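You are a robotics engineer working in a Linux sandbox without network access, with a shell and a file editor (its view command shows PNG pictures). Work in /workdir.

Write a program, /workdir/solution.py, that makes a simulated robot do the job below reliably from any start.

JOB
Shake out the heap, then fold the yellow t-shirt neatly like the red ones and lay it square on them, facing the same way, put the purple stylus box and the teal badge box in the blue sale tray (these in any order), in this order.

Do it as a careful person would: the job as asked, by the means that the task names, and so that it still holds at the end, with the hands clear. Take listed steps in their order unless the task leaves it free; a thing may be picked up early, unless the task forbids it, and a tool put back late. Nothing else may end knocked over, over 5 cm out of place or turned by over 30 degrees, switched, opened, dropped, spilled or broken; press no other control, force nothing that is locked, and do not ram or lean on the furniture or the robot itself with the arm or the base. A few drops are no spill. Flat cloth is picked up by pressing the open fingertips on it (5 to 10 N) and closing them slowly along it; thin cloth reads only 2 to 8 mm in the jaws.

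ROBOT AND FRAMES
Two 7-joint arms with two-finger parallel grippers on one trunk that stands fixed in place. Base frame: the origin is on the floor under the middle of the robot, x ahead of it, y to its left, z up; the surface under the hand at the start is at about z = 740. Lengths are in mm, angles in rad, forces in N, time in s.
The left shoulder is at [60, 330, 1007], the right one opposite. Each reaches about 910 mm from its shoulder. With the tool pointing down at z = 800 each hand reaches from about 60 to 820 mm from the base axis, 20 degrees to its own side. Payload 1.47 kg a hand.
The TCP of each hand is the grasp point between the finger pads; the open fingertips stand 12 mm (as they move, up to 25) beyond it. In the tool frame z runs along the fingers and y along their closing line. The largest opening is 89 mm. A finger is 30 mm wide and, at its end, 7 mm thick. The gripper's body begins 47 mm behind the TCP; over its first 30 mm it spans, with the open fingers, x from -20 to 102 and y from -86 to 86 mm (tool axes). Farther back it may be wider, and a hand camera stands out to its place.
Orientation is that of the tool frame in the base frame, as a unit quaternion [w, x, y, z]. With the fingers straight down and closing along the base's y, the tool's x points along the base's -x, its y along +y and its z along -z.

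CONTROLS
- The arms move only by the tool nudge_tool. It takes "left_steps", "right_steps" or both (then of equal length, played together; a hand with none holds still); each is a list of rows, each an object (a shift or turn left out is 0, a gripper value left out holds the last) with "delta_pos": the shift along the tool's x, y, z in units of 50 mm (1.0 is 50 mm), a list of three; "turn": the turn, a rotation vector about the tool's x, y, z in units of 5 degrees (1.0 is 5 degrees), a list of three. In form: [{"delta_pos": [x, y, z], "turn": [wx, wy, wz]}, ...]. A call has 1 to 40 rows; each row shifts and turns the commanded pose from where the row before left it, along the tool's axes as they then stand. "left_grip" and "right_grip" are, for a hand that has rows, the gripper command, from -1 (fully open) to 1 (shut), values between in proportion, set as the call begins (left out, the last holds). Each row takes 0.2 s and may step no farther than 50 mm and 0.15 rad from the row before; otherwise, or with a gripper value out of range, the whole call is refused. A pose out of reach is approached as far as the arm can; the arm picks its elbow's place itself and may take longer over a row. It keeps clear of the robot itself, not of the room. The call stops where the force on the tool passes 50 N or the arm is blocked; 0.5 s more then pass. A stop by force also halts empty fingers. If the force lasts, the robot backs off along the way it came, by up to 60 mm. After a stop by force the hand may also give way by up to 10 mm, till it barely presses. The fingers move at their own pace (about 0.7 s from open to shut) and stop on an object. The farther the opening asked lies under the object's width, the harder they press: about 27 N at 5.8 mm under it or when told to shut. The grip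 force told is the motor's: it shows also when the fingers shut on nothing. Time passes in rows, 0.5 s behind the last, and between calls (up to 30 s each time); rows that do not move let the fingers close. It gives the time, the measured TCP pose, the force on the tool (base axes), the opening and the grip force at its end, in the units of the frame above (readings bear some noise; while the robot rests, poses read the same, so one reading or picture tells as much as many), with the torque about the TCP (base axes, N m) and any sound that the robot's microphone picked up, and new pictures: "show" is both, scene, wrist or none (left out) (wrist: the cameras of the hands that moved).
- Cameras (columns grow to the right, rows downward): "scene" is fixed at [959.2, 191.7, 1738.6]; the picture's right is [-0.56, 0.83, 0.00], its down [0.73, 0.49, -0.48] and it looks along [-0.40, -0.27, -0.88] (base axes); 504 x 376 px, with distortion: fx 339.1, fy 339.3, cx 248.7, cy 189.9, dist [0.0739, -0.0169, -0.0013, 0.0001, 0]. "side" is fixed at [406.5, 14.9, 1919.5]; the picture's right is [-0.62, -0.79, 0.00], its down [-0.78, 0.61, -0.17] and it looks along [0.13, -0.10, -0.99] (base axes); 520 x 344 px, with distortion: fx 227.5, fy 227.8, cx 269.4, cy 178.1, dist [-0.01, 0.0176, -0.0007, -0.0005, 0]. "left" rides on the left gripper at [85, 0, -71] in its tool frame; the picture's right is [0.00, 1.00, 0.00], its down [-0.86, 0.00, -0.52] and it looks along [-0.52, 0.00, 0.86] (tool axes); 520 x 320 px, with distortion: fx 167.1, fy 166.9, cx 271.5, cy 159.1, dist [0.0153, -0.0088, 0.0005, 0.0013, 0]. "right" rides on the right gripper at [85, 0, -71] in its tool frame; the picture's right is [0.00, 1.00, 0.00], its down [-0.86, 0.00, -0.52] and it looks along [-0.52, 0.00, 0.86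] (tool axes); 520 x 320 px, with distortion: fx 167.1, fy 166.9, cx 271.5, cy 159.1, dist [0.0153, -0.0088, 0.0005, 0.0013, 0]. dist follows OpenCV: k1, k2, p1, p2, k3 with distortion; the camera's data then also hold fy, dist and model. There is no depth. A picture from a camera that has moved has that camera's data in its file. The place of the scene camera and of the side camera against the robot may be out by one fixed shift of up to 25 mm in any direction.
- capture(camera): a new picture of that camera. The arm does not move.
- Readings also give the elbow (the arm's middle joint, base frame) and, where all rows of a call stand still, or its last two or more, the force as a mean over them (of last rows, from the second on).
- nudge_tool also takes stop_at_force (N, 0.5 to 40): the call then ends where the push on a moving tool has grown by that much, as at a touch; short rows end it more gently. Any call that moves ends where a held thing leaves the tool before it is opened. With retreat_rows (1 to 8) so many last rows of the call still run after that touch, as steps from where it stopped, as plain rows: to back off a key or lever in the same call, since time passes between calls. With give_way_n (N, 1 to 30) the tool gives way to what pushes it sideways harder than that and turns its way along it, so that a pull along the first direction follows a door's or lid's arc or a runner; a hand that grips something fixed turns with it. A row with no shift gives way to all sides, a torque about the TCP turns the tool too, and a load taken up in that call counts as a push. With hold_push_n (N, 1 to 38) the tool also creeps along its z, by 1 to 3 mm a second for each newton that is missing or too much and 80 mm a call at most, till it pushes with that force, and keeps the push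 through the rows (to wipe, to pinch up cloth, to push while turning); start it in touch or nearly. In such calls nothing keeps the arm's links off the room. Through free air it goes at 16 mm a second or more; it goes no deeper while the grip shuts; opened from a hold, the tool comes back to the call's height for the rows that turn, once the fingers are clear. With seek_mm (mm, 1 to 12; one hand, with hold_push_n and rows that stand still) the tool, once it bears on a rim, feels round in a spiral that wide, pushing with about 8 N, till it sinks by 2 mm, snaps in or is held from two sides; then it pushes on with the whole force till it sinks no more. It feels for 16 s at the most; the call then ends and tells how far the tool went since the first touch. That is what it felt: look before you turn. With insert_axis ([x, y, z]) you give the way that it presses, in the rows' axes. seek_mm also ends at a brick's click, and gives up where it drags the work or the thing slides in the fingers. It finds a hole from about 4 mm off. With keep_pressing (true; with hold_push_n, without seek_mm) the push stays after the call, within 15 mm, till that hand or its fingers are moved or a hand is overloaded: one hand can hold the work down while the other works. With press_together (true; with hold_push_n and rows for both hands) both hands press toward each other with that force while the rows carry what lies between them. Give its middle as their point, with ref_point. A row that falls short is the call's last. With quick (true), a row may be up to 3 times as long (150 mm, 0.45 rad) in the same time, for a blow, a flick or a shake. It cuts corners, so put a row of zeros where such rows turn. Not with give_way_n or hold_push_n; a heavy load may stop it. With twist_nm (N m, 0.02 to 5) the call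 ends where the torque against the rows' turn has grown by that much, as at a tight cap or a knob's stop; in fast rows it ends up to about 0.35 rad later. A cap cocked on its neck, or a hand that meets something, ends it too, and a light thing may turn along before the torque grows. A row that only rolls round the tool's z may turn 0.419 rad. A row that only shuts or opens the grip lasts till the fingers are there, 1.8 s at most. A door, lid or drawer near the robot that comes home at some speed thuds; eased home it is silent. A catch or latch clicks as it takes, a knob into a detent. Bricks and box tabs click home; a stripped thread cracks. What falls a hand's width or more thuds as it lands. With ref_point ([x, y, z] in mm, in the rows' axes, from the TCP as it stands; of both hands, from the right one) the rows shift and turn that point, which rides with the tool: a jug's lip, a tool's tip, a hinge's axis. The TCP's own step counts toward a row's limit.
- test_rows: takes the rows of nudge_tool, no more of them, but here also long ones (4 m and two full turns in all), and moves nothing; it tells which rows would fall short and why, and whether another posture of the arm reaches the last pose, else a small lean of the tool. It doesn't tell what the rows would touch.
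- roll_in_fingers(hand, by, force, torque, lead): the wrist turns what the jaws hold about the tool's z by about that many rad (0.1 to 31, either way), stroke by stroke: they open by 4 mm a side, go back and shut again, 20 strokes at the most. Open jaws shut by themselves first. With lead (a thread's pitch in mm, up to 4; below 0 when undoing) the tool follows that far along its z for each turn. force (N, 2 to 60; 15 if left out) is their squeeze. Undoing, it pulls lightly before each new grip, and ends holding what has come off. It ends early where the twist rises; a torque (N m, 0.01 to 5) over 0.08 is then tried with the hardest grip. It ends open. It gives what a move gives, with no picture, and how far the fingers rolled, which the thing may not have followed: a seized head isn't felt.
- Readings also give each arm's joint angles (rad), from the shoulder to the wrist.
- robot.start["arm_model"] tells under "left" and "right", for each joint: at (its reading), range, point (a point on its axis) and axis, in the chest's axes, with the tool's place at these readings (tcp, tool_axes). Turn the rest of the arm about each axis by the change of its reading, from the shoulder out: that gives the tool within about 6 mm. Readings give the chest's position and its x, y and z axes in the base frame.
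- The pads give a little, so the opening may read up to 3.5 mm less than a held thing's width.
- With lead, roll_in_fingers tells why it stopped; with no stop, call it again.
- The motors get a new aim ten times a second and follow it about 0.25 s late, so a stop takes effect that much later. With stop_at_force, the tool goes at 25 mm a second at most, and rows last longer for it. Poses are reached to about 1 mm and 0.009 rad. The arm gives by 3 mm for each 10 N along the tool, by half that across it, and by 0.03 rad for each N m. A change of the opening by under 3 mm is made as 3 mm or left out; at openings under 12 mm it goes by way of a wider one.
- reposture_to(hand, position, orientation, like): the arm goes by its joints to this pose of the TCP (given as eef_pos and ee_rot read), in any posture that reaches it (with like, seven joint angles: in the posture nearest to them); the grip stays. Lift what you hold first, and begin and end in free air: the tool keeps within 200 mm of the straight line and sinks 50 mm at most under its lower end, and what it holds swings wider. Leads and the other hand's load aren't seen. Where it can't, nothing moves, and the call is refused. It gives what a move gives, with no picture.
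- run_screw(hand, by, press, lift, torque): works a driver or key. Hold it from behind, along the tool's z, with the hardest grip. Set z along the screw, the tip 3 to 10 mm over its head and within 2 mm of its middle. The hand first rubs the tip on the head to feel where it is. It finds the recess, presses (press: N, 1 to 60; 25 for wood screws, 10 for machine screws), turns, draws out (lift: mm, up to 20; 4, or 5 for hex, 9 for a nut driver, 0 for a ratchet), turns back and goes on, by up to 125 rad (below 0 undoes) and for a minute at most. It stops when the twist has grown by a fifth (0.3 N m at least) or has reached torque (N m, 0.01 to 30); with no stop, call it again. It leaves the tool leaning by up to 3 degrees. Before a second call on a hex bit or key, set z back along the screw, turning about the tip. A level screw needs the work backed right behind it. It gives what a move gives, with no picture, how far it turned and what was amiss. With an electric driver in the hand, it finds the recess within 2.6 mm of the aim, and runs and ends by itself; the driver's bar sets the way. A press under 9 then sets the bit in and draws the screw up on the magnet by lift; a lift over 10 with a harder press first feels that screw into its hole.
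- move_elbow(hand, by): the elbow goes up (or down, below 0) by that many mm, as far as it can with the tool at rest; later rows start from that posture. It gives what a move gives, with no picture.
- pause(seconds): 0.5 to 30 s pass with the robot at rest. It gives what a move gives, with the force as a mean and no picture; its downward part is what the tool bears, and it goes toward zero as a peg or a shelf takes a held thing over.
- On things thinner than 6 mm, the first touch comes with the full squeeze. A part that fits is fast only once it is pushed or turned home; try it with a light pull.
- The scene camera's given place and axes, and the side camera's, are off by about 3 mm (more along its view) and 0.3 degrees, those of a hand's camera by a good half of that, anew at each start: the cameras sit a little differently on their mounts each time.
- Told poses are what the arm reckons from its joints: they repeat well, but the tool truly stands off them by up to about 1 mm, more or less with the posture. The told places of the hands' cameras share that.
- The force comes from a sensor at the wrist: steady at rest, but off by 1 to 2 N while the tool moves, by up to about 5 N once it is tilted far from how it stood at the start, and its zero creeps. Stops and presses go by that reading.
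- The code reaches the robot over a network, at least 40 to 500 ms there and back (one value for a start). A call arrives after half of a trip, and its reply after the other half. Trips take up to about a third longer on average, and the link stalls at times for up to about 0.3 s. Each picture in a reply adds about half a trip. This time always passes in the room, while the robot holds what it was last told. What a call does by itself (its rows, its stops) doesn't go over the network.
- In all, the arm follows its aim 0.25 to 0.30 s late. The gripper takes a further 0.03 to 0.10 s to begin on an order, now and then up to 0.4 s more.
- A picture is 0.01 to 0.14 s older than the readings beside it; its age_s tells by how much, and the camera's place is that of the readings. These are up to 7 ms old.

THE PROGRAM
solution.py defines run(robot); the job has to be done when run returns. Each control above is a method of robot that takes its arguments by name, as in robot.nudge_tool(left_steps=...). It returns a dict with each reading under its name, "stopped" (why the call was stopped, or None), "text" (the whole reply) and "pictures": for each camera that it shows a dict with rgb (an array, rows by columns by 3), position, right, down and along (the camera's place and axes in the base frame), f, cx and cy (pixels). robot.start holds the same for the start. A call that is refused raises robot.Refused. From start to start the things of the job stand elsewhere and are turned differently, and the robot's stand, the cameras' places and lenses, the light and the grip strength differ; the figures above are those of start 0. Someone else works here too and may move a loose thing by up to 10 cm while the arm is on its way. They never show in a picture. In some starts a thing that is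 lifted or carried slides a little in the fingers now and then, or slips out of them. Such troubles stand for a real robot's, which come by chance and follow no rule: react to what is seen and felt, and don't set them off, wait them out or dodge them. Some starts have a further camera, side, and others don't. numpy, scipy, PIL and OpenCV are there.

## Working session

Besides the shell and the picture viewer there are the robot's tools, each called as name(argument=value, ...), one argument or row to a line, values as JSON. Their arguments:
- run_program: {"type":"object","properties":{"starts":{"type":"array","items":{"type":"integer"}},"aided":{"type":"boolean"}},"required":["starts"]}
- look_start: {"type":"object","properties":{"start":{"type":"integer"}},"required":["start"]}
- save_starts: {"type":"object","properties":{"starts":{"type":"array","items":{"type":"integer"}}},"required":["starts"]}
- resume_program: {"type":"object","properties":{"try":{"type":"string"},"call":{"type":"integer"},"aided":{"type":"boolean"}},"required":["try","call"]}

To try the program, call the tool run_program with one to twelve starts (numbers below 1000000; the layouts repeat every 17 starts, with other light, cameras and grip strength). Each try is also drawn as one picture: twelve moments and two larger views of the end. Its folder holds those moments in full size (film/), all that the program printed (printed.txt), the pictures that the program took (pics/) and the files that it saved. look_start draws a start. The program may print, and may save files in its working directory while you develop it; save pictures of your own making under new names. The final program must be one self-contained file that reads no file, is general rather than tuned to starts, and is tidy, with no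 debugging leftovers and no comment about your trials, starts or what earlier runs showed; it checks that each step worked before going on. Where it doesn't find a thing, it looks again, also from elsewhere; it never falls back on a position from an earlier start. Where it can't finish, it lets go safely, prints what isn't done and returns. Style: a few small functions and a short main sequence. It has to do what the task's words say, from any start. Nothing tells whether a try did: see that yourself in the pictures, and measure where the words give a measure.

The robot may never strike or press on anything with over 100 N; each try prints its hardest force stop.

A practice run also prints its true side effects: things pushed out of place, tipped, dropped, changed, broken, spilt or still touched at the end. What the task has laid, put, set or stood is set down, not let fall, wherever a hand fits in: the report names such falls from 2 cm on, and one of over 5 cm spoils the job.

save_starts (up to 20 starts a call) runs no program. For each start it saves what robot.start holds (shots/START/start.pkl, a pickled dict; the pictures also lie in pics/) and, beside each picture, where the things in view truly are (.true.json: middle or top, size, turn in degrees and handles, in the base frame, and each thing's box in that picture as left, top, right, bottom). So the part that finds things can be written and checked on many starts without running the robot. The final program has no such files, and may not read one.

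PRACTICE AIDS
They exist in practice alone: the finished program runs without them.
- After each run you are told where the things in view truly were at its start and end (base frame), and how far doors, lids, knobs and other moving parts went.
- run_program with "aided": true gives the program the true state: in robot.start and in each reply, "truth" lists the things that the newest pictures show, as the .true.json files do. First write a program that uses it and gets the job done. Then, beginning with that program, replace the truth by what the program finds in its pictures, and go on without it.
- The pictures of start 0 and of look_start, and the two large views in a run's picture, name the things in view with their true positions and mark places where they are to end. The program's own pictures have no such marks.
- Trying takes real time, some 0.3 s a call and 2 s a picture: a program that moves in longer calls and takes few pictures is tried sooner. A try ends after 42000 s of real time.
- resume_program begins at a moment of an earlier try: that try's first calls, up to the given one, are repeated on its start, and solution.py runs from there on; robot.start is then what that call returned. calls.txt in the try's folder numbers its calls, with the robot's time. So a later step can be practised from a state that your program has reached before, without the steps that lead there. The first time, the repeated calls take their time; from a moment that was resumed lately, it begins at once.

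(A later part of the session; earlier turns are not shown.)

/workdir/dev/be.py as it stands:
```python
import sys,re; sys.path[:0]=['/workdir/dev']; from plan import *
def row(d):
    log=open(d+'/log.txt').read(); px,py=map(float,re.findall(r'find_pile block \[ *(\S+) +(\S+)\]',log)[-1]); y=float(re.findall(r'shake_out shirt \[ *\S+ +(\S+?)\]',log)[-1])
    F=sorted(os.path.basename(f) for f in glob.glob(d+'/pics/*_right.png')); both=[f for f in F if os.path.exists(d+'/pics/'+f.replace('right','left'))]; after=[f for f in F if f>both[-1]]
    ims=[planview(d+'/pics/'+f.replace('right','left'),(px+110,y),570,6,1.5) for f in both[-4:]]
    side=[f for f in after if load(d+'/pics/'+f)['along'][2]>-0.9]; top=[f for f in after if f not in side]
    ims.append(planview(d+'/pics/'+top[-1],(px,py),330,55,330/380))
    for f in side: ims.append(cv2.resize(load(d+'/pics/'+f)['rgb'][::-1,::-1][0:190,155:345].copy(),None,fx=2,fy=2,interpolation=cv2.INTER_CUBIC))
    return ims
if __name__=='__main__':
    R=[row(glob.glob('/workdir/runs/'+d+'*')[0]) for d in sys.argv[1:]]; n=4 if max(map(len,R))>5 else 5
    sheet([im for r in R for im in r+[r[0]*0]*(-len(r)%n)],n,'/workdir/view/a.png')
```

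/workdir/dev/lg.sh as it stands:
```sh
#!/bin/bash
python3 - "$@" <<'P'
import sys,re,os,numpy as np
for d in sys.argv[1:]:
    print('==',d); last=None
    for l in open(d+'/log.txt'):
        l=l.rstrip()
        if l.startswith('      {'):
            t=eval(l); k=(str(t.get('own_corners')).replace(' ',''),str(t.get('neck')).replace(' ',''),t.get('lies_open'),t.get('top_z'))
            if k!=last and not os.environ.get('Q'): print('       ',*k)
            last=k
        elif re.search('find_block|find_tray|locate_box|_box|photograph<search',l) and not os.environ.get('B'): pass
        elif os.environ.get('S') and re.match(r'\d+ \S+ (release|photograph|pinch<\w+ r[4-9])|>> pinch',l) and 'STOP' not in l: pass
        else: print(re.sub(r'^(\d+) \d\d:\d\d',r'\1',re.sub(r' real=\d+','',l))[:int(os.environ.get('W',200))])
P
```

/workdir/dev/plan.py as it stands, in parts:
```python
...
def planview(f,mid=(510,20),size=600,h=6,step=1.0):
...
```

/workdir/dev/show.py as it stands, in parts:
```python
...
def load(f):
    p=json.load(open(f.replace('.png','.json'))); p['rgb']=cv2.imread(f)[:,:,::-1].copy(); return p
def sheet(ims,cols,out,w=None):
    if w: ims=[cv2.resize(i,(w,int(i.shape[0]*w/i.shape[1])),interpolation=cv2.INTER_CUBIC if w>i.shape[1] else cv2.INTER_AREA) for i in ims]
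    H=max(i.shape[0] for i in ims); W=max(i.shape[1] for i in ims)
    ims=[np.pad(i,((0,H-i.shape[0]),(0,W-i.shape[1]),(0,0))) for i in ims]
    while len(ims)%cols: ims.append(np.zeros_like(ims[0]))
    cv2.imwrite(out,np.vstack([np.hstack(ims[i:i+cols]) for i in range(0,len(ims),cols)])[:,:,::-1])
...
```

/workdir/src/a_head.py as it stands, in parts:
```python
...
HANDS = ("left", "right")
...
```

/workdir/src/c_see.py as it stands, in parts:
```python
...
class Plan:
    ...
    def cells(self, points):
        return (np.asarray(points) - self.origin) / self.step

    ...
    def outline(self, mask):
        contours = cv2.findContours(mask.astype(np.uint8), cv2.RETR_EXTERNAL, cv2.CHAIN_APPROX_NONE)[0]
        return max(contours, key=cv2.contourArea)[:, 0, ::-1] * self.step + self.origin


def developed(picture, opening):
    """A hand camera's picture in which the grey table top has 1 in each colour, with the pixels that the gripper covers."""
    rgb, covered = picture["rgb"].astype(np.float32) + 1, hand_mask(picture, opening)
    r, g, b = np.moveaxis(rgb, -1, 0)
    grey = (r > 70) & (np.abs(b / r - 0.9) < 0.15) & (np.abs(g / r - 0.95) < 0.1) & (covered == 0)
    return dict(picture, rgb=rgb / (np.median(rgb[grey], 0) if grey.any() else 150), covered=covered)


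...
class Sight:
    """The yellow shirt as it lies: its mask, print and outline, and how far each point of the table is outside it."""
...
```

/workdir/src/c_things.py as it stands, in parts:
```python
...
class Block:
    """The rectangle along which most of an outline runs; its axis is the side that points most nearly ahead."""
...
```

run_program(
  starts=[17,23,28,30,33,22],
  aided=true,
)

```text
start 17: the program ran to its end; ended at 196 s after 73 calls; force stops 0; side effects: none; picture: runs/016_start17/film.png
truly, at the start (base frame, mm): yellow t-shirt middle [711.0, -528.0, 775.0], its own corners (two of the hem, then the upper outer ends) [[631.0, -521.0, 742.0], [707.0, -505.0, 741.0], [724.0, -627.0, 741.0], [653.0, -453.0, 743.0]], the middle of its top edge [802.0, -584.0, 742.0], 17% lying open; purple stylus box middle [556.0, 262.0, 761.0], turned -91.0 degrees; sale tray top [676.0, 254.0, 753.0], turned -94.0 degrees; teal badge box middle [413.0, 279.0, 760.0], turned -23.0 degrees; sale board middle [596.0, 259.0, 744.0], turned -94.0 degrees; blue sale tray middle [676.0, 254.0, 763.0], turned -94.0 degrees
truly, at the end (base frame, mm): yellow t-shirt middle [405.0, -534.0, 795.0], its own corners (two of the hem, then the upper outer ends) [[527.0, -460.0, 785.0], [506.0, -611.0, 785.0], [429.0, -602.0, 797.0], [444.0, -517.0, 786.0]], the middle of its top edge [527.0, -551.0, 780.0], 28% lying open; purple stylus box middle [680.0, 231.0, 765.0], turned 177.0 degrees; sale tray top [676.0, 254.0, 753.0], turned -94.0 degrees; teal badge box middle [684.0, 290.0, 767.0], turned -4.0 degrees; sale board middle [596.0, 259.0, 744.0], turned -94.0 degrees; blue sale tray middle [676.0, 254.0, 763.0], turned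 -94.0 degrees; folded red t-shirt middle [406.0, -524.0, 771.0], turned -91.0 degrees; folded red t-shirt middle [415.0, -533.0, 750.0], turned -94.0 degrees; green shorts middle [664.0, 514.0, 773.0], its own corners (two of the hem, then the upper outer ends) [[654.0, 468.0, 741.0], [784.0, 477.0, 741.0], [783.0, 582.0, 746.0], [634.0, 607.0, 742.0]], the middle of its top edge [740.0, 534.0, 741.0], 18% lying open
truly, parts that move: furnace filter door turns from 0 (shut) to 95 (open) degrees: -0 at the start, -0 to -0 on the way, -0 at the end

start 23: the program ran to its end; ended at 307 s after 105 calls; force stops 0; side effects: none; picture: runs/016_start23/film.png
truly, at the start (base frame, mm): yellow t-shirt middle [790.0, -454.0, 775.0], its own corners (two of the hem, then the upper outer ends) [[711.0, -469.0, 742.0], [780.0, -433.0, 741.0], [830.0, -546.0, 741.0], [714.0, -398.0, 743.0]], the middle of its top edge [893.0, -483.0, 742.0], 17% lying open; purple stylus box middle [615.0, 355.0, 761.0], turned -87.0 degrees; sale tray top [735.0, 355.0, 753.0], turned -90.0 degrees; teal badge box middle [459.0, 395.0, 759.0], turned 42.0 degrees; folded red t-shirt middle [442.0, -417.0, 771.0], turned -89.0 degrees; folded red t-shirt middle [452.0, -424.0, 750.0], turned -92.0 degrees
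truly, at the end (base frame, mm): yellow t-shirt middle [433.0, -417.0, 795.0], its own corners (two of the hem, then the upper outer ends) [[545.0, -342.0, 786.0], [541.0, -489.0, 792.0], [473.0, -432.0, 789.0], [460.0, -423.0, 786.0]], the middle of its top edge [556.0, -411.0, 783.0], 30% lying open; purple stylus box middle [728.0, 321.0, 765.0], turned -179.0 degrees; sale tray top [736.0, 355.0, 753.0], turned -90.0 degrees; teal badge box middle [735.0, 387.0, 767.0], turned -1.0 degrees; sale board middle [655.0, 355.0, 744.0], turned -90.0 degrees; blue sale tray middle [736.0, 355.0, 763.0], turned -90.0 degrees; folded red t-shirt middle [442.0, -417.0, 771.0], turned -89.0 degrees; folded red t-shirt middle [452.0, -424.0, 750.0], turned -92.0 degrees; green shorts middle [714.0, 614.0, 773.0], its own corners (two of the hem, then the upper outer ends) [[704.0, 568.0, 741.0], [834.0, 577.0, 741.0], [833.0, 682.0, 746.0], [684.0, 707.0, 742.0]], the middle of its top edge [790.0, 634.0, 741.0], 18% lying open
truly, parts that move: furnace filter door turns from 0 (shut) to 95 (open) degrees: -0 at the start, -0 to -0 on the way, -0 at the end

start 28: the program ran to its end; ended at 128 s after 41 calls; force stops 0; side effects: none; picture: runs/016_start28/film.png
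truly, at the start (base frame, mm): yellow t-shirt middle [695.0, -541.0, 775.0], its own corners (two of the hem, then the upper outer ends) [[617.0, -564.0, 742.0], [683.0, -521.0, 741.0], [744.0, -627.0, 741.0], [613.0, -493.0, 743.0]], the middle of its top edge [800.0, -558.0, 742.0], 18% lying open; purple stylus box middle [513.0, 270.0, 761.0], turned -90.0 degrees; sale tray top [633.0, 264.0, 753.0], turned -93.0 degrees; teal badge box middle [443.0, 274.0, 763.0], turned -90.0 degrees; sale board middle [553.0, 268.0, 744.0], turned -93.0 degrees; blue sale tray middle [633.0, 264.0, 763.0], turned -93.0 degrees; folded red t-shirt middle [344.0, -543.0, 771.0], turned -90.0 degrees; folded red t-shirt middle [353.0, -552.0, 750.0], turned -93.0 degrees
truly, at the end (base frame, mm): yellow t-shirt middle [336.0, -24.0, 752.0], its own corners (two of the hem, then the upper outer ends) [[207.0, 17.0, 742.0], [202.0, -70.0, 742.0], [326.0, -67.0, 751.0], [312.0, 19.0, 753.0]], the middle of its top edge [225.0, -49.0, 742.0], 28% lying open; purple stylus box middle [513.0, 270.0, 761.0], turned -90.0 degrees; sale tray top [633.0, 264.0, 753.0], turned -93.0 degrees; teal badge box middle [443.0, 274.0, 763.0], turned -90.0 degrees

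start 30: the program ran to its end; ended at 213 s after 78 calls; force stops 0; side effects: none; picture: runs/016_start30/film.png
truly, at the start (base frame, mm): yellow t-shirt middle [783.0, -328.0, 775.0], its own corners (two of the hem, then the upper outer ends) [[711.0, -291.0, 742.0], [788.0, -306.0, 741.0], [758.0, -425.0, 741.0], [758.0, -237.0, 743.0]], the middle of its top edge [846.0, -414.0, 742.0], 17% lying open; purple stylus box middle [614.0, 472.0, 761.0], turned -88.0 degrees; sale tray top [734.0, 469.0, 753.0], turned -91.0 degrees; teal badge box middle [492.0, 491.0, 763.0], turned -16.0 degrees; folded red t-shirt middle [455.0, -318.0, 771.0], turned -86.0 degrees; folded red t-shirt middle [468.0, -322.0, 750.0], turned -88.0 degrees
truly, at the end (base frame, mm): yellow t-shirt middle [612.0, 159.0, 745.0], its own corners (two of the hem, then the upper outer ends) [[883.0, 19.0, 743.0], [768.0, 252.0, 759.0], [511.0, 330.0, 741.0], [533.0, -99.0, 742.0]], the middle of its top edge [397.0, 147.0, 742.0], 86% lying open; purple stylus box middle [733.0, 443.0, 765.0], turned -2.0 degrees; sale tray top [734.0, 469.0, 753.0], turned -91.0 degrees; teal badge box middle [744.0, 504.0, 767.0], turned -1.0 degrees; sale board middle [654.0, 471.0, 744.0], turned -91.0 degrees; blue sale tray middle [734.0, 469.0, 763.0], turned -91.0 degrees; green shorts middle [714.0, 714.0, 773.0], its own corners (two of the hem, then the upper outer ends) [[704.0, 668.0, 741.0], [834.0, 677.0, 741.0], [833.0, 782.0, 746.0], [684.0, 807.0, 742.0]], the middle of its top edge [790.0, 734.0, 741.0], 18% lying open
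truly, parts that move: dehumidifier power switch slides from 0 (shut) to 14 (open) mm: 0 at the start, 0 to 0 on the way, 0 at the end
Not done: shaking out, folding and stacking the yellow t-shirt (the yellow shirt is not in sight)

start 33: the program ran to its end; ended at 226 s after 79 calls; force stops 0; side effects: none; picture: runs/016_start33/film.png
truly, at the start (base frame, mm): yellow t-shirt middle [750.0, -332.0, 775.0], its own corners (two of the hem, then the upper outer ends) [[672.0, -350.0, 742.0], [740.0, -311.0, 741.0], [794.0, -422.0, 741.0], [672.0, -278.0, 743.0]], the middle of its top edge [854.0, -356.0, 742.0], 18% lying open; purple stylus box middle [552.0, 472.0, 761.0], turned -99.0 degrees; sale tray top [669.0, 448.0, 753.0], turned -102.0 degrees; teal badge box middle [475.0, 581.0, 762.0], turned 6.0 degrees; sale board middle [591.0, 464.0, 744.0], turned -102.0 degrees; blue sale tray middle [669.0, 448.0, 763.0], turned -102.0 degrees; folded red t-shirt middle [402.0, -331.0, 771.0], turned -81.0 degrees; folded red t-shirt middle [416.0, -331.0, 750.0], turned -84.0 degrees
truly, at the end (base frame, mm): yellow t-shirt middle [410.0, -333.0, 795.0], its own corners (two of the hem, then the upper outer ends) [[464.0, -206.0, 764.0], [518.0, -423.0, 779.0], [424.0, -375.0, 804.0], [442.0, -274.0, 807.0]], the middle of its top edge [529.0, -314.0, 770.0], 31% lying open; purple stylus box middle [669.0, 416.0, 765.0], turned -12.0 degrees; sale tray top [669.0, 448.0, 753.0], turned -102.0 degrees; teal badge box middle [678.0, 482.0, 767.0], turned -12.0 degrees; sale board middle [591.0, 464.0, 744.0], turned -102.0 degrees; blue sale tray middle [669.0, 448.0, 763.0], turned -102.0 degrees; folded red t-shirt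 middle [402.0, -331.0, 771.0], turned -81.0 degrees; folded red t-shirt middle [416.0, -331.0, 750.0], turned -84.0 degrees; green shorts middle [664.0, 714.0, 773.0], its own corners (two of the hem, then the upper outer ends) [[654.0, 668.0, 741.0], [784.0, 677.0, 741.0], [783.0, 782.0, 746.0], [634.0, 807.0, 742.0]], the middle of its top edge [740.0, 734.0, 741.0], 18% lying open
truly, parts that move: furnace filter door turns from 0 (shut) to 95 (open) degrees: -0 at the start, -0 to -0 on the way, -0 at the end

start 22: the program ran to its end; ended at 264 s after 89 calls; force stops 0; side effects: none; picture: runs/016_start22/film.png
truly, at the start (base frame, mm): yellow t-shirt middle [710.0, -351.0, 775.0], its own corners (two of the hem, then the upper outer ends) [[632.0, -331.0, 742.0], [710.0, -328.0, 741.0], [708.0, -451.0, 741.0], [665.0, -268.0, 743.0]], the middle of its top edge [792.0, -419.0, 742.0], 18% lying open; purple stylus box middle [551.0, 422.0, 761.0], turned -81.0 degrees; sale tray top [670.0, 434.0, 753.0], turned -84.0 degrees; teal badge box middle [410.0, 482.0, 761.0], turned -168.0 degrees; sale board middle [591.0, 426.0, 744.0], turned -84.0 degrees; folded red t-shirt middle [393.0, -370.0, 771.0], turned -91.0 degrees; folded red t-shirt middle [402.0, -379.0, 750.0], turned -94.0 degrees
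truly, at the end (base frame, mm): yellow t-shirt middle [390.0, -370.0, 796.0], its own corners (two of the hem, then the upper outer ends) [[503.0, -308.0, 784.0], [487.0, -454.0, 797.0], [385.0, -371.0, 792.0], [427.0, -310.0, 808.0]], the middle of its top edge [518.0, -393.0, 778.0], 28% lying open; purple stylus box middle [677.0, 399.0, 765.0], turned 6.0 degrees; sale tray top [670.0, 434.0, 753.0], turned -84.0 degrees; teal badge box middle [674.0, 469.0, 767.0], turned -175.0 degrees; sale board middle [591.0, 426.0, 744.0], turned -84.0 degrees; blue sale tray middle [670.0, 434.0, 763.0], turned -84.0 degrees; folded red t-shirt middle [393.0, -370.0, 771.0], turned -91.0 degrees; folded red t-shirt middle [402.0, -379.0, 750.0], turned -94.0 degrees; green shorts middle [664.0, 664.0, 773.0], its own corners (two of the hem, then the upper outer ends) [[654.0, 618.0, 741.0], [784.0, 627.0, 741.0], [783.0, 732.0, 746.0], [634.0, 757.0, 742.0]], the middle of its top edge [740.0, 684.0, 741.0], 18% lying open
truly, parts that move: furnace filter door turns from 0 (shut) to 95 (open) degrees: -0 at the start, -0 to -0 on the way, -0 at the end
```

```bash
cd /workdir; export OMP_NUM_THREADS=1 OPENBLAS_NUM_THREADS=1; for d in runs/016*; do echo == $d $(grep -E '^[0-9]+ ' $d/log.txt | tail -1 | cut -d' ' -f1,2); grep -E '^(>> (trail|spread|lay_|turn_hem|put_aside)|!!|TROUBLE|EXIT|squared|<< shake_out|Trace)|STOP|ELBOW| \| ' $d/log.txt | cut -c1-150; done; python3 dev/be.py 016_start17 016_start23 016_start33 016_start22
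```

```text
== runs/016_start17 73 22:04
1 21:01 unwind r0 t=3.9 real=11 L[450,330,1050] F[0,0,0] w88.9 R[424,-185,1072] F[0,0,0] w88.9 ELBOW [85.1, -441.0, 1282.0]
>> trail  
>> spread   ([638,-326] [498,100])
17 21:19 spread<shake_out r20 t=46.9 real=97 L[609,120,1262] F[0,-3,-1] w6.2 R[610,-364,1263] F[0,2,0] w3.9 STOP stopped in row 8 (left hand): the for
>> lay_from_hem   {left:[598,93,740,-85,0] right:[624,-207,740,95,0]}
<< shake_out shirt [743. -43.] 180.7 score 0.63 flat True print False cuffs [215. 307.] [208. 360.]
squared folding its sides block [522. -42.] 2.8 463x205 out 18
squared folding it in half block [390. -49.] 5.1 231x210 out 12
41 21:50 photograph<look_down r6 t=118.9 real=9 R[379,-526,1100] F[0,0,0] w88.9 ELBOW [-66.0, -446.0, 1250.0]
48 22:00 photograph<look_down r7 t=139.6 real=10 R[380,-528,1100] F[0,0,0] w88.5 ELBOW [-65.0, -447.0, 1251.0]
squared laying it on the pile block [ 407. -536.] -4.4 233x221 out 7
59 22:02 touch_down<place_box r9 t=164.5 real=14 L[680,228,782] F[0,0,0] w59.3 STOP stopped in row 9 (left hand): the force on the tool changed by as 
70 22:03 touch_down<place_box r9 t=188.9 real=12 L[683,290,790] F[0,0,0] w39.4 STOP stopped in row 8 (left hand): the force on the tool changed by as 
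== runs/016_start22 89 22:26
>> trail  
>> turn_hem   {left:[473,210,740,-82,0] right:[514,-110,740,-82,0]} 180
>> spread   ([700,164] [286,2])
22 21:27 spread<shake_out r20 t=62.8 real=77 L[601,274,1264] F[0,-2,0] w4.4 R[602,-193,1263] F[0,2,-1] w4.4 STOP stopped in row 7 (left hand): the for
>> lay_from_hem   {left:[619,144,740,-95,0] right:[594,-157,740,85,0]}
>> turn_hem   {left:[720,171,740,-90,0] right:[718,-129,740,-90,0]} 180
>> lay_from_hem   {left:[657,-14,740,0,0] right:[367,-16,740,0,0]}
<< shake_out shirt [741.   8.] 173.8 score 0.61 flat True print False cuffs [208. 304.] [234. 338.]
squared folding its sides block [509.   5.] 0.3 458x190 out 12
squared folding it in half block [373.   7.] -4.8 223x208 out 26
squared laying it on the pile block [ 399. -374.] -3.9 237x213 out 7
75 22:24 touch_down<place_box r9 t=232.3 real=15 L[678,400,782] F[0,0,0] w59.2 STOP stopped in row 9 (left hand): the force on the tool changed by as 
86 22:26 touch_down<place_box r9 t=257.3 real=15 L[672,469,791] F[0,0,0] w39.4 STOP stopped in row 8 (left hand): the force on the tool changed by as 
== runs/016_start23 105 23:04
>> trail  
>> spread   ([528,-239] [506,207])
17 21:21 spread<shake_out r20 t=48.0 real=101 L[614,216,1263] F[0,-2,-1] w7.6 R[614,-263,1263] F[0,2,0] w3.2 STOP stopped in row 8 (right hand): the f
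>> spread   ([678,-109] [350,-245])
24 21:33 spread<shake_out r28 t=73.2 real=78 L[616,175,1265] F[0,-3,0] w3.2 R[614,-220,1264] F[0,3,0] w3.6 STOP stopped in row 7 (right hand): the for
>> spread   ([768,-9] [318,155])
31 21:43 spread<shake_out r16 t=94.2 real=77 L[613,234,1263] F[0,-2,0] w4.3 R[615,-279,1264] F[0,3,0] w3.6 STOP stopped in row 7 (left hand): the forc
>> lay_from_hem   {left:[684,126,740,-95,0] right:[658,-170,740,85,0]}
>> turn_hem   {left:[738,148,742,90,-8] right:[736,-138,742,90,8]} 0
>> lay_from_hem   {left:[367,0,740,2,0] right:[657,16,740,2,0]}
<< shake_out shirt [761.   6.] 181.0 score 0.49 flat True print False cuffs [215. 324.] [212. 371.]
squared folding its sides block [541. -14.] 0.3 462x206 out 10
squared folding it in half block [395. -15.] 4.0 227x208 out 13
squared laying it on the pile block [ 440. -420.] 0.7 236x226 out 10
!! pick_box Trouble('the purple stylus box is not in the hand')
>> put_aside  block [730. 353.] 0.0 148x156
91 23:01 touch_down<place_box r9 t=275.9 real=24 L[729,321,783] F[0,0,1] w39.6 STOP stopped in row 9 (left hand): the force on the tool changed by as 
102 23:03 touch_down<place_box r9 t=299.8 real=21 L[733,386,788] F[0,0,0] w39.2 STOP stopped in row 9 (left hand): the force on the tool changed by as
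== runs/016_start28 41 21:57
1 21:01 unwind r0 t=3.8 real=16 L[450,330,1050] F[0,0,0] w88.8 R[387,-254,1058] F[0,0,0] w88.8 ELBOW [45.8, -504.1, 1248.0]
>> trail  
>> spread   ([598,-297] [438,95])
18 21:23 spread<shake_out r22 t=51.6 real=116 L[554,111,1264] F[0,-2,-1] w6.7 R[555,-365,1265] F[0,2,0] w4.1 STOP stopped in row 10 (left hand): the f
>> lay_from_hem   {left:[544,108,740,-79,0] right:[597,-175,740,101,0]}
<< shake_out shirt [684. -26.] 180.4 score 0.64 flat True print False cuffs [214. 332.] [215. 286.]
squared folding its sides block [463. -20.] 1.1 459x207 out 13
squared folding it in half block [354. -23.] 52.2 156x160 out 82
EXIT bad fold
== runs/016_start30 78 22:10
>> trail  
>> spread   ([571,-110] [501,316])
17 21:21 spread<shake_out r22 t=51.2 real=113 L[618,319,1264] F[0,-2,0] w6.8 R[615,-150,1262] F[0,2,0] w4.4 STOP stopped in row 9 (left hand): the for
>> spread   ([549,134] [361,-148])
24 21:34 spread<shake_out r30 t=74.8 real=62 L[617,257,1265] F[0,-2,0] w3.9 R[616,-93,1263] F[0,2,0] w4.7 STOP stopped in row 5 (left hand): the force
>> spread   ([703,170] [349,252])
31 21:42 spread<shake_out r27 t=92.8 real=53 L[618,275,1264] F[0,-3,0] w3.6 R[616,-109,1263] F[0,2,0] w3.1 STOP stopped in row 5 (right hand): the for
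>> spread   ([791,66] [327,-76])
38 21:54 spread<shake_out r16 t=116.0 real=77 L[618,344,1264] F[0,-2,0] w3.9 R[619,-177,1264] F[0,3,0] w5.2 STOP stopped in row 8 (left hand): the for
>> lay_from_hem   {left:[689,211,740,-90,0] right:[689,-89,740,90,0]}
!! find_shirt Trouble('the yellow shirt is not in sight')
!! shake_out Trouble('the yellow shirt is not in sight')
64 22:07 touch_down<place_box r9 t=183.3 real=14 L[733,440,782] F[0,0,1] w59.3 STOP stopped in row 9 (left hand): the force on the tool changed by as 
75 22:09 touch_down<place_box r9 t=206.5 real=14 L[735,504,791] F[0,0,0] w39.5 STOP stopped in row 8 (left hand): the force on the tool changed by as 
== runs/016_start33 79 22:17
>> trail  
>> spread   ([681,-37] [495,285])
17 21:21 spread<shake_out r28 t=45.9 real=166 L[610,289,1263] F[0,-2,0] w8.2 R[608,-159,1263] F[0,3,0] w4.1 STOP stopped in row 13 (right hand): the f
>> lay_from_hem   {left:[588,240,740,-87,0] right:[604,-10,740,93,0]}
>> lay_from_hem   {left:[713,190,740,-88,0] right:[728,-58,745,92,22]}
<< shake_out shirt [742.  63.] 180.6 score 0.51 flat True print False cuffs [215. 289.] [201. 323.]
squared folding its sides block [516.  62.] 2.5 443x206 out 16
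squared folding it in half block [392.  53.] 3.0 218x228 out 13
squared laying it on the pile block [ 411. -335.] 8.8 227x228 out 11
64 22:15 touch_down<place_box r9 t=194.7 real=17 L[669,418,785] F[0,0,0] w59.2 STOP stopped in row 9 (left hand): the force on the tool changed by as 
76 22:16 touch_down<place_box r9 t=219.2 real=13 L[680,481,787] F[0,0,0] w41.1 STOP stopped in row 9 (left hand): the force on the tool changed by as 
```

View /workdir/view/a.png

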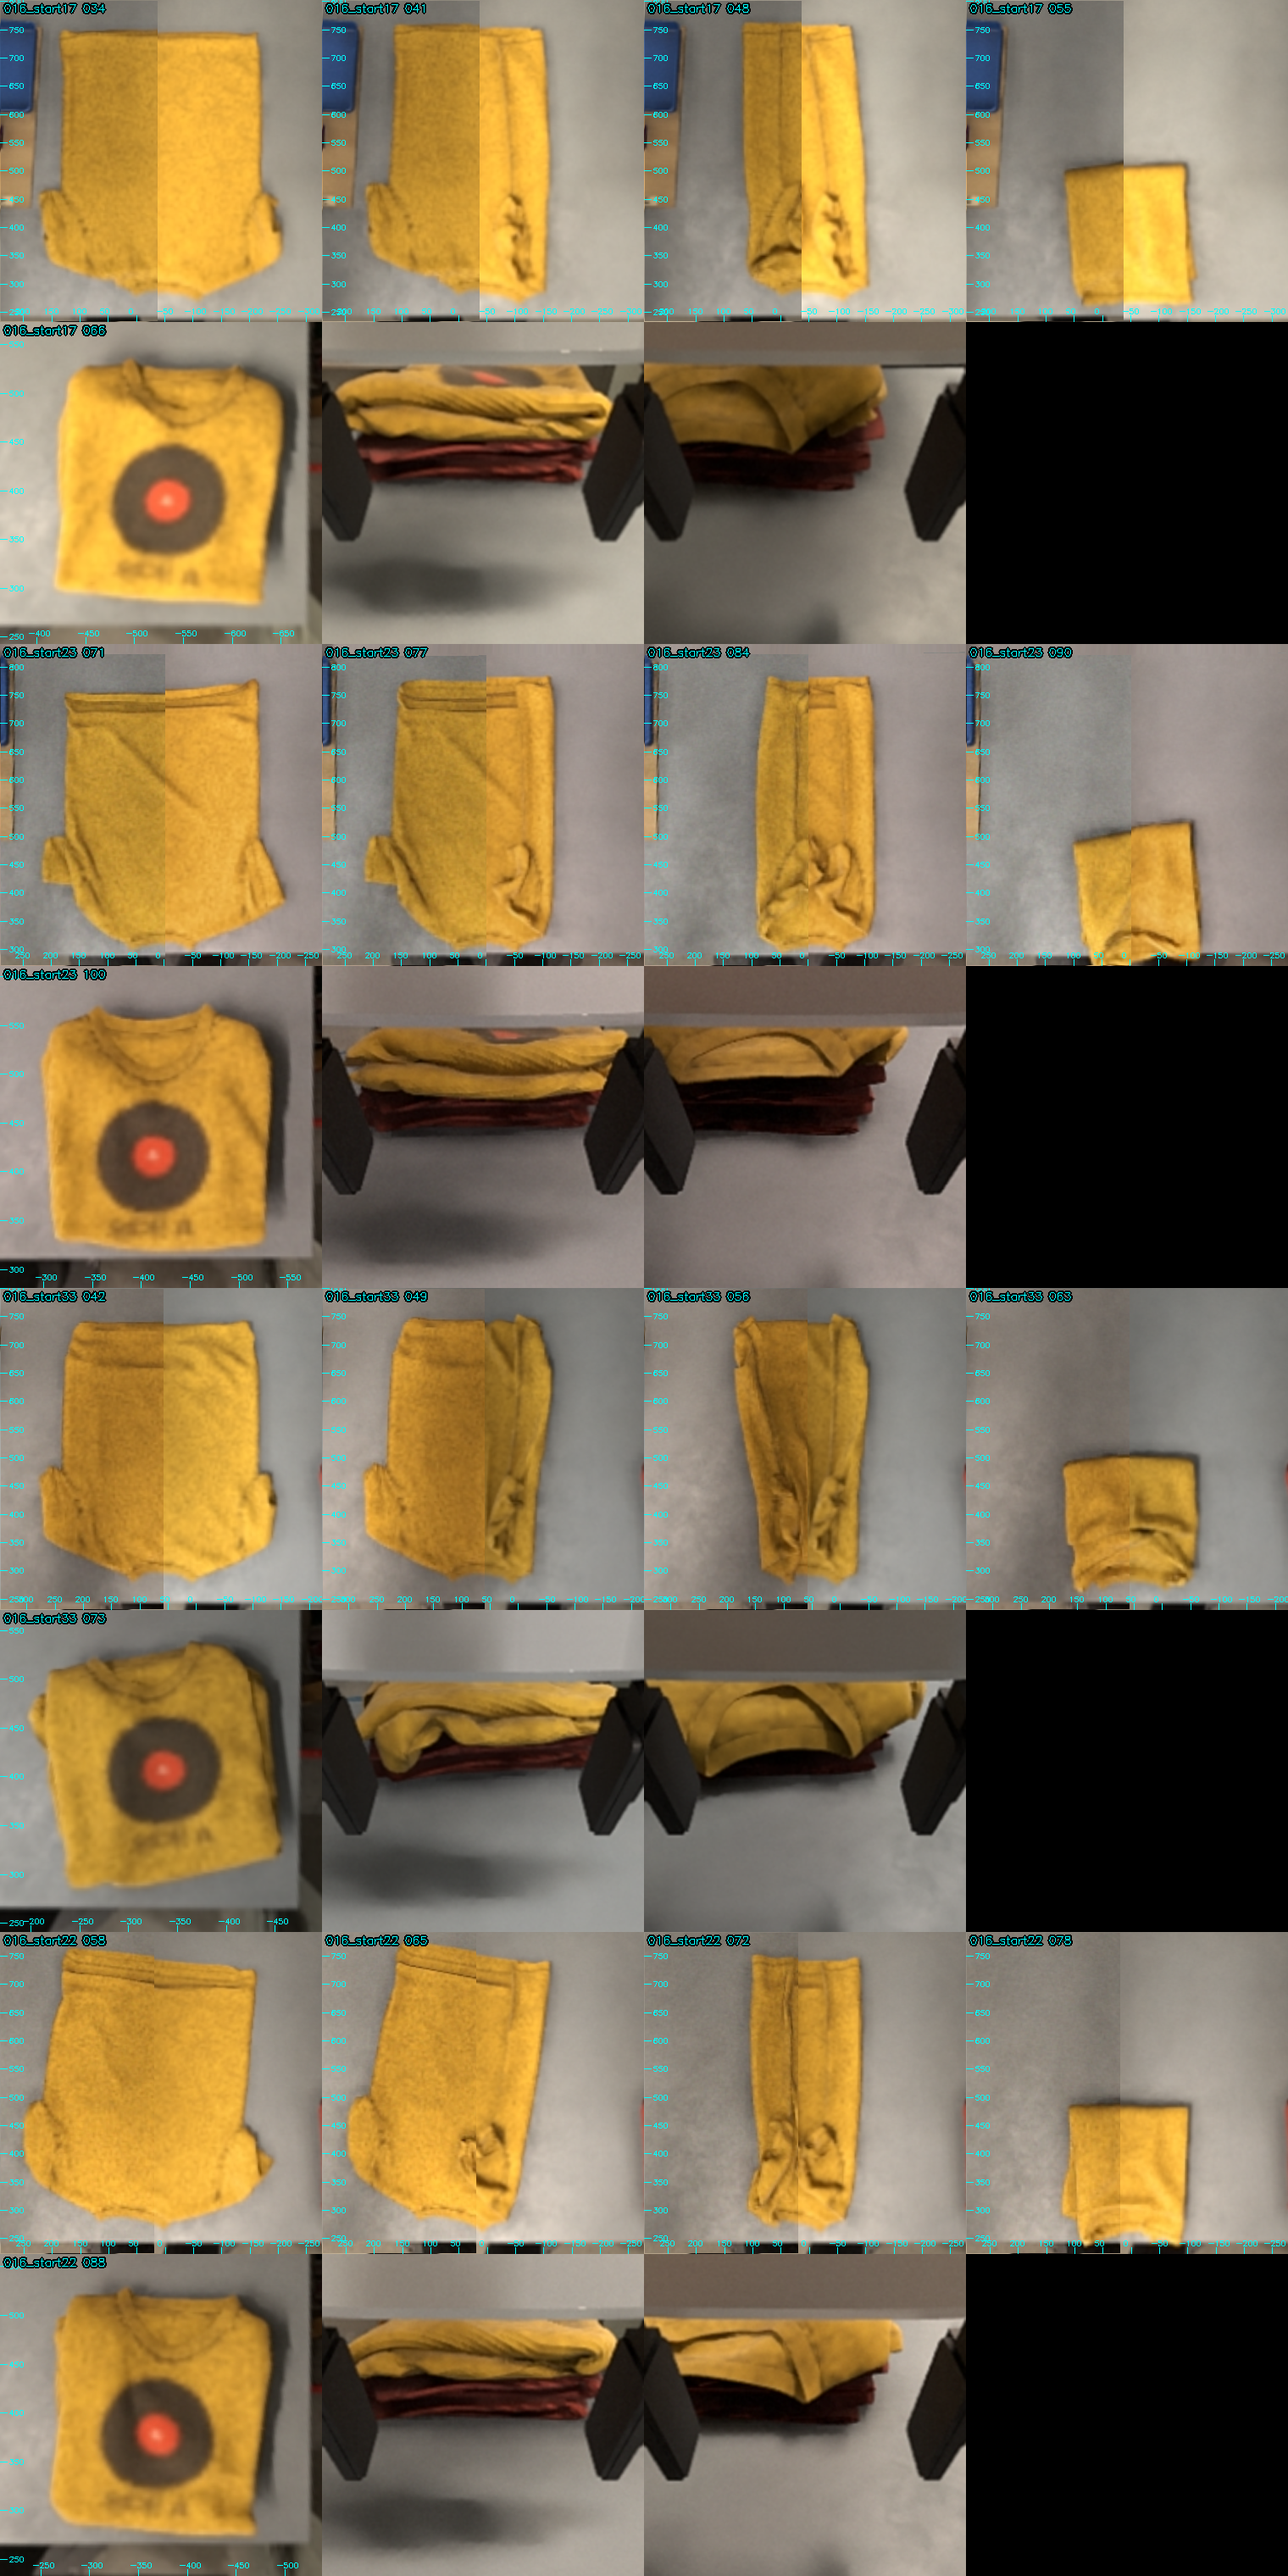

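```bash
cd /workdir && export OMP_NUM_THREADS=1 OPENBLAS_NUM_THREADS=1; W=170 dev/lg.sh runs/016_start30 | sed -n '/>> lay_from_hem/,/shake_out/p'; ls runs/016_start30/pics/*.png | tail -32 | xargs -n1 basename | tr '\n' ' '; ls runs/016_start28/pics/*.png | tail -4; B=1 W=150 Q=1 dev/lg.sh runs/016_start23 | sed -n '/>> pick_box/,/>> place_box/p' | head -30
```

```text
>> lay_from_hem   {left:[689,211,740,-90,0] right:[689,-89,740,90,0]}
>> pinch  {left:[689,211,740,-90,0] right:[689,-89,740,90,0]}
42 pinch<lay_from_hem r8 t=129.1 L[692,213,766] F[0,0,2] w43.7 R[689,-93,766] F[0,0,4] w43.9
        [[695,-114,747],[694,238,751],[380,323,741],[323,-167,753]] [439,52,746] 0.73 767
43 pinch<lay_from_hem r2 t=131.9 L[691,213,777] F[0,0,0] w1.6 R[689,-92,777] F[0,0,0] w3.6
        [[690,-111,755],[699,232,767],[397,323,741],[345,-168,752]] [458,52,746] 0.72 773
44 carry<lay_from_hem r37 t=140.2 L[732,231,768] F[0,0,1] w1.6 R[728,-87,768] F[0,1,2] w3.6
        [[730,-106,747],[740,248,757],[415,265,741],[427,-123,741]] [280,64,742] 0.91 781
45 release<lay_from_hem r4 t=142.9 L[732,231,858] F[0,0,0] w43.2 R[727,-87,858] F[0,0,0] w43.7
        [[780,-81,742],[760,251,842],[436,281,741],[441,-127,741]] [303,85,742] 0.93 848
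46 photograph<look_at_lane r7 t=145.8 L[479,202,1149] F[0,0,0] w88.4 R[477,-59,1149] F[0,0,0] w88.4
        [[883,19,743],[768,252,759],[511,330,741],[533,-99,742]] [397,147,742] 0.86 794
47 find_shirt<shake_out r4 t=148.3 L[399,517,1096] F[0,0,0] w88.4
006_right.png 009_right.png 017_left.png 017_right.png 028_left.png 028_right.png 038_left.png 038_right.png 048_left.png 048_right.png 057_left.png 057_right.png 064_left.png 064_right.png 067_right.png 068_right.png 069_right.png 070_right.png 071_right.png 073_right.png 074_right.png 076_left.png 077_left.png 079_left.png 080_left.png 088_left.png 090_left.png 091_left.png 092_left.png 093_left.png 101_left.png 103_left.png runs/016_start28/pics/052_left.png
runs/016_start28/pics/052_right.png
runs/016_start28/pics/059_left.png
runs/016_start28/pics/059_right.png
>> pick_box  purple stylus box [613,353] 273 block [730. 353.] 0.0 148x156
79 photograph<pick_box r4 t=252.3 L[612,354,874] F[0,0,0] w88.3
80 pick_box<sell_box r2 t=253.8 L[610,354,814] F[0,0,0] w88.3
81 touch_down<pick_box r7 t=255.8 L[611,354,779] F[0,0,0] w88.3
82 pick_box<sell_box r6 t=257.9 L[610,354,829] F[0,0,1] w54.5
!! pick_box Trouble('the purple stylus box is not in the hand')
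>> put_aside  block [730. 353.] 0.0 148x156
83 put_aside<sell_box r4 t=259.6 L[610,354,896] F[0,0,0] w66.4
84 photograph<look_down r4 t=261.1 L[532,400,1081] F[0,0,0] w88.3
<< find_tray block [730. 353.] 0.8 148x155
85 photograph<look_down r4 t=262.7 L[392,420,1056] F[0,0,0] w88.3
<< locate_box ([523,365] 273)
>> pick_box  purple stylus box [523,365] 273 block [730. 353.] 0.8 148x155
86 photograph<pick_box r7 t=265.2 L[522,366,876] F[0,0,0] w88.3
87 pick_box<sell_box r2 t=266.7 L[525,366,815] F[0,0,0] w67.6
88 touch_down<pick_box r7 t=268.8 L[525,367,780] F[0,0,0] w67.6
89 pick_box<sell_box r6 t=271.1 L[525,366,830] F[0,0,0] w39.6
<< pick_box 40
>> place_box  purple stylus box 40 block [730. 353.] 0.8 148x155 -1
>> pick_box  teal badge box [455,394] 42 block [732. 353.] -1.0 148x156
97 photograph<pick_box r5 t=288.5 L[456,396,876] F[0,0,0] w88.8
98 pick_box<sell_box r2 t=290.1 L[456,393,814] F[0,0,0] w67.6
99 touch_down<pick_box r7 t=292.4 L[456,393,780] F[0,0,1] w67.6
100 pick_box<sell_box r6 t=294.9 L[456,392,830] F[0,0,0] w40.5
<< pick_box 40
>> place_box  teal badge box 40 block [732. 353.] -1.0 148x156 1
```

```bash
cd /workdir && export OMP_NUM_THREADS=1 OPENBLAS_NUM_THREADS=1; python3 - <<'P'
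import sys; sys.path[:0]=['/workdir/dev']; from plan import *
R='runs/016_start'
ims=[planview(R+'30/pics/057_left.png',(600,80),760,6,1.46),planview(R+'30/pics/064_left.png',(600,80),760,6,1.46),planview(R+'28/pics/059_left.png',(400,-20),520,12,1.0)]
ims+=[load(R+f)['rgb'] for f in ('30/pics/064_left.png','30/pics/071_right.png','28/pics/059_left.png')]
ims=[np.pad(i,((0,521-i.shape[0]),(0,521-i.shape[1]),(0,0))) for i in ims]
sheet(ims,3,'view/a.png')
P
ls runs/016_start30/film
```

```text
00_0s.png
01_13s.png
02_36s.png
03_51s.png
04_64s.png
05_87s.png
06_100s.png
07_129s.png
08_148s.png
09_168s.png
10_199s.png
11_213s.png
```

View /workdir/view/a.png

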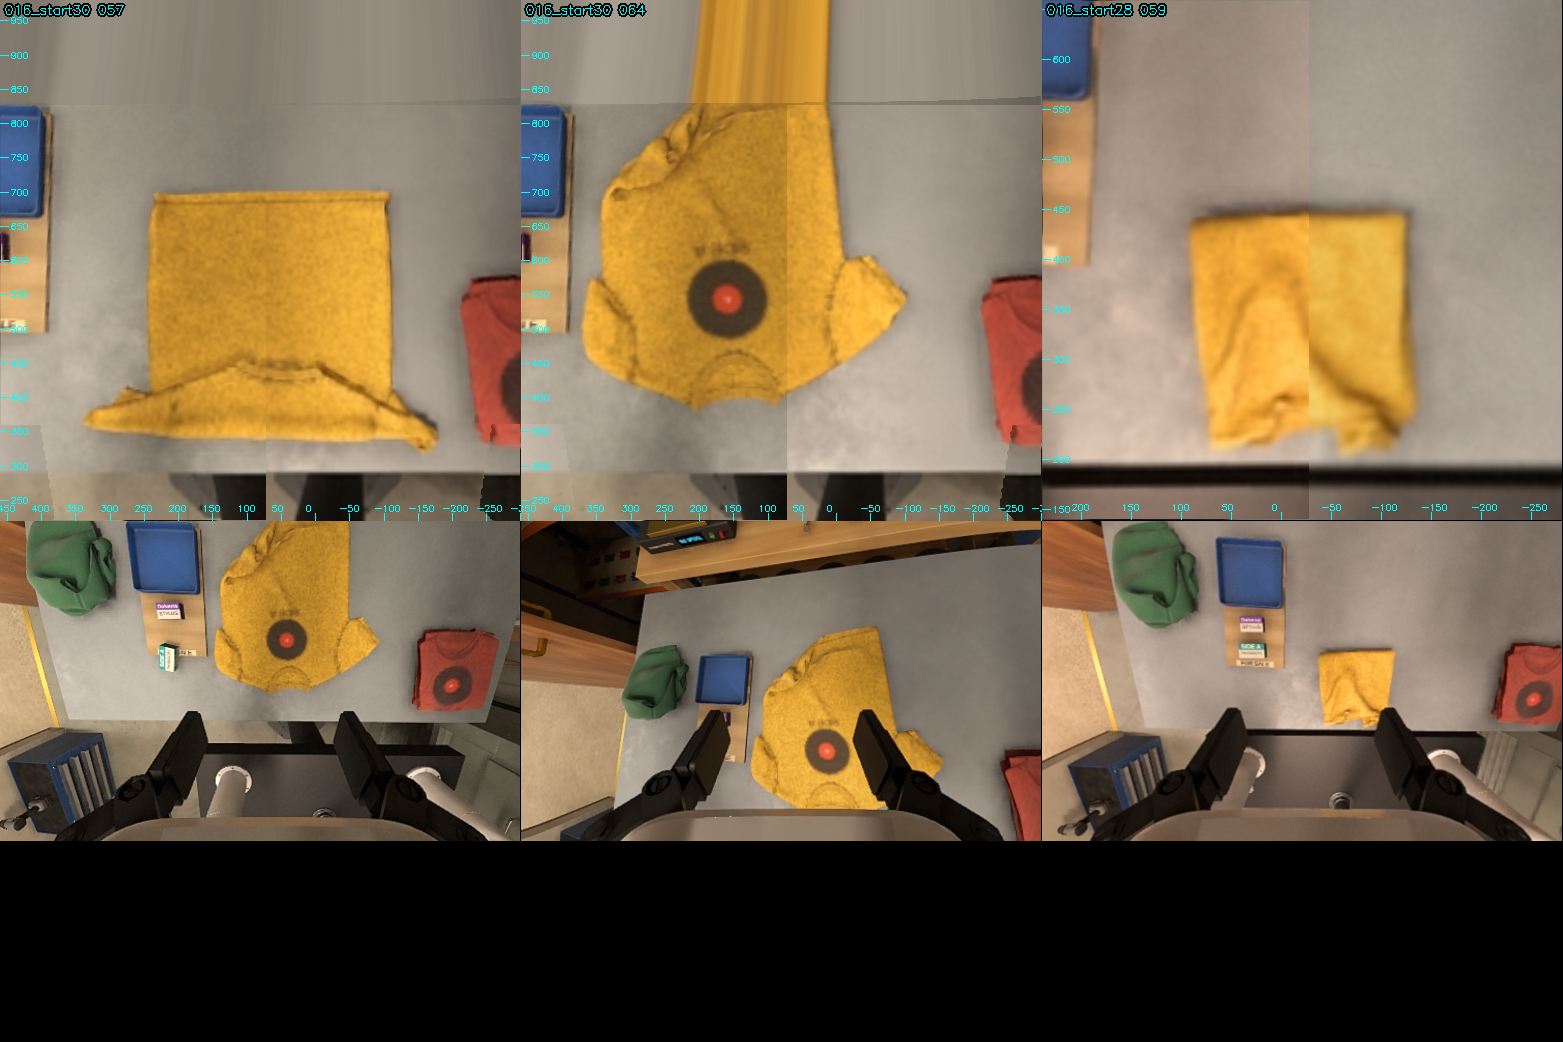

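```bash
cd /workdir && export OMP_NUM_THREADS=1 OPENBLAS_NUM_THREADS=1; for s in 17 22 23 33; do grep '^      {' runs/016_start$s/log.txt | tail -1; done;  grep '^      {' runs/011_start10/log.txt | tail -1; python3 - <<'P'
import json
for k in (0,5):
  for t in json.load(open(f'/workdir/shots/{k}/pics/000_side.true.json'))['things']:
    if 'red' in t['name']: print(t)
import sys; sys.path[:0]=['/workdir/dev']; from plan import *
P=[developed(load(f'runs/016_start28/pics/059_{h}.png'),89) for h in HANDS]
s=Sight(P,[500,-128],1000,12); print(s.area,s.hidden,cv2.minAreaRect(s.outline.astype(np.float32))); b=Block(s.outline); print(vars(b))
im=np.uint8(np.clip(s.views[0][0]*130,0,255)); im2=np.uint8(np.clip(s.views[1][0]*130,0,255))
for i,(_,seen) in zip((im,im2),s.views):
    i[~seen]//=2
    for p in s.plan.cells(s.outline).astype(int): i[p[0],p[1]]=(255,0,0)
sheet([cv2.resize(i[80:250,220:390][::-1,::-1].copy(),None,fx=3,fy=3,interpolation=0) for i in (im,im2)],2,'view/a.png')
P
```

```text
      {'centre': [405,-534,795],'corners': [[306,-422,803],[298,-628,810],[511,-645,781],[520,-440,789]],'top_z': 820,'own_corners': [[527,-460,785],[506,-611,785],[429,-602,797],[444,-517,786]],'lies_open': 0.28,'neck': [527,-551,780]}
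      {'centre': [390,-370,796],'corners': [[298,-269,800],[280,-466,812],[491,-482,797],[517,-281,786]],'top_z': 822,'own_corners': [[503,-308,784],[487,-454,797],[385,-371,792],[427,-310,808]],'lies_open': 0.28,'neck': [518,-393,778]}
      {'centre': [433,-417,795],'corners': [[551,-322,791],[335,-316,805],[332,-520,812],[545,-514,802]],'top_z': 821,'own_corners': [[545,-342,786],[541,-489,792],[473,-432,789],[460,-423,786]],'lies_open': 0.3,'neck': [556,-411,783]}
      {'centre': [410,-333,795],'corners': [[511,-215,784],[289,-243,803],[321,-459,796],[538,-407,769]],'top_z': 821,'own_corners': [[464,-206,764],[518,-423,779],[424,-375,804],[442,-274,807]],'lies_open': 0.31,'neck': [529,-314,770]}
      {'centre': [380,-368,796],'corners': [[284,-263,797],[274,-468,804],[493,-475,795],[496,-269,798]],'top_z': 821,'own_corners': [[495,-317,787],[484,-437,787],[398,-416,810],[429,-304,800]],'lies_open': 0.29,'neck': [504,-382,783]}
{'name': 'folded red t-shirt', 'centre': [406.0, -524.0, 771.0], 'size': [215.0, 244.0, 21.0], 'yaw': -91.0, 'tilt': 0, 'foot_top_z': [761.0, 781.0], 'box': [322, 128, 367, 155]}
{'name': 'folded red t-shirt', 'centre': [393.0, -370.0, 771.0], 'size': [215.0, 244.0, 21.0], 'yaw': -91.0, 'tilt': 0, 'foot_top_z': [761.0, 781.0], 'box': [129, 59, 208, 141]}
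{'name': 'folded red t-shirt', 'centre': [402.0, -379.0, 750.0], 'size': [215.0, 244.0, 21.0], 'yaw': -94.0, 'tilt': 0, 'foot_top_z': [738.0, 762.0], 'box': [129, 84, 208, 145]}
43444.0 0.0 ((328.0675354003906, -21.81708526611328), (236.97064208984375, 215.15313720703125), 2.935673475265503)
{'middle': array([349.67774076, -27.93266284]), 'angle': np.float64(39.01821544013671), 'length': np.float64(168.33407682819387), 'width': np.float64(167.63335083587643)}
```

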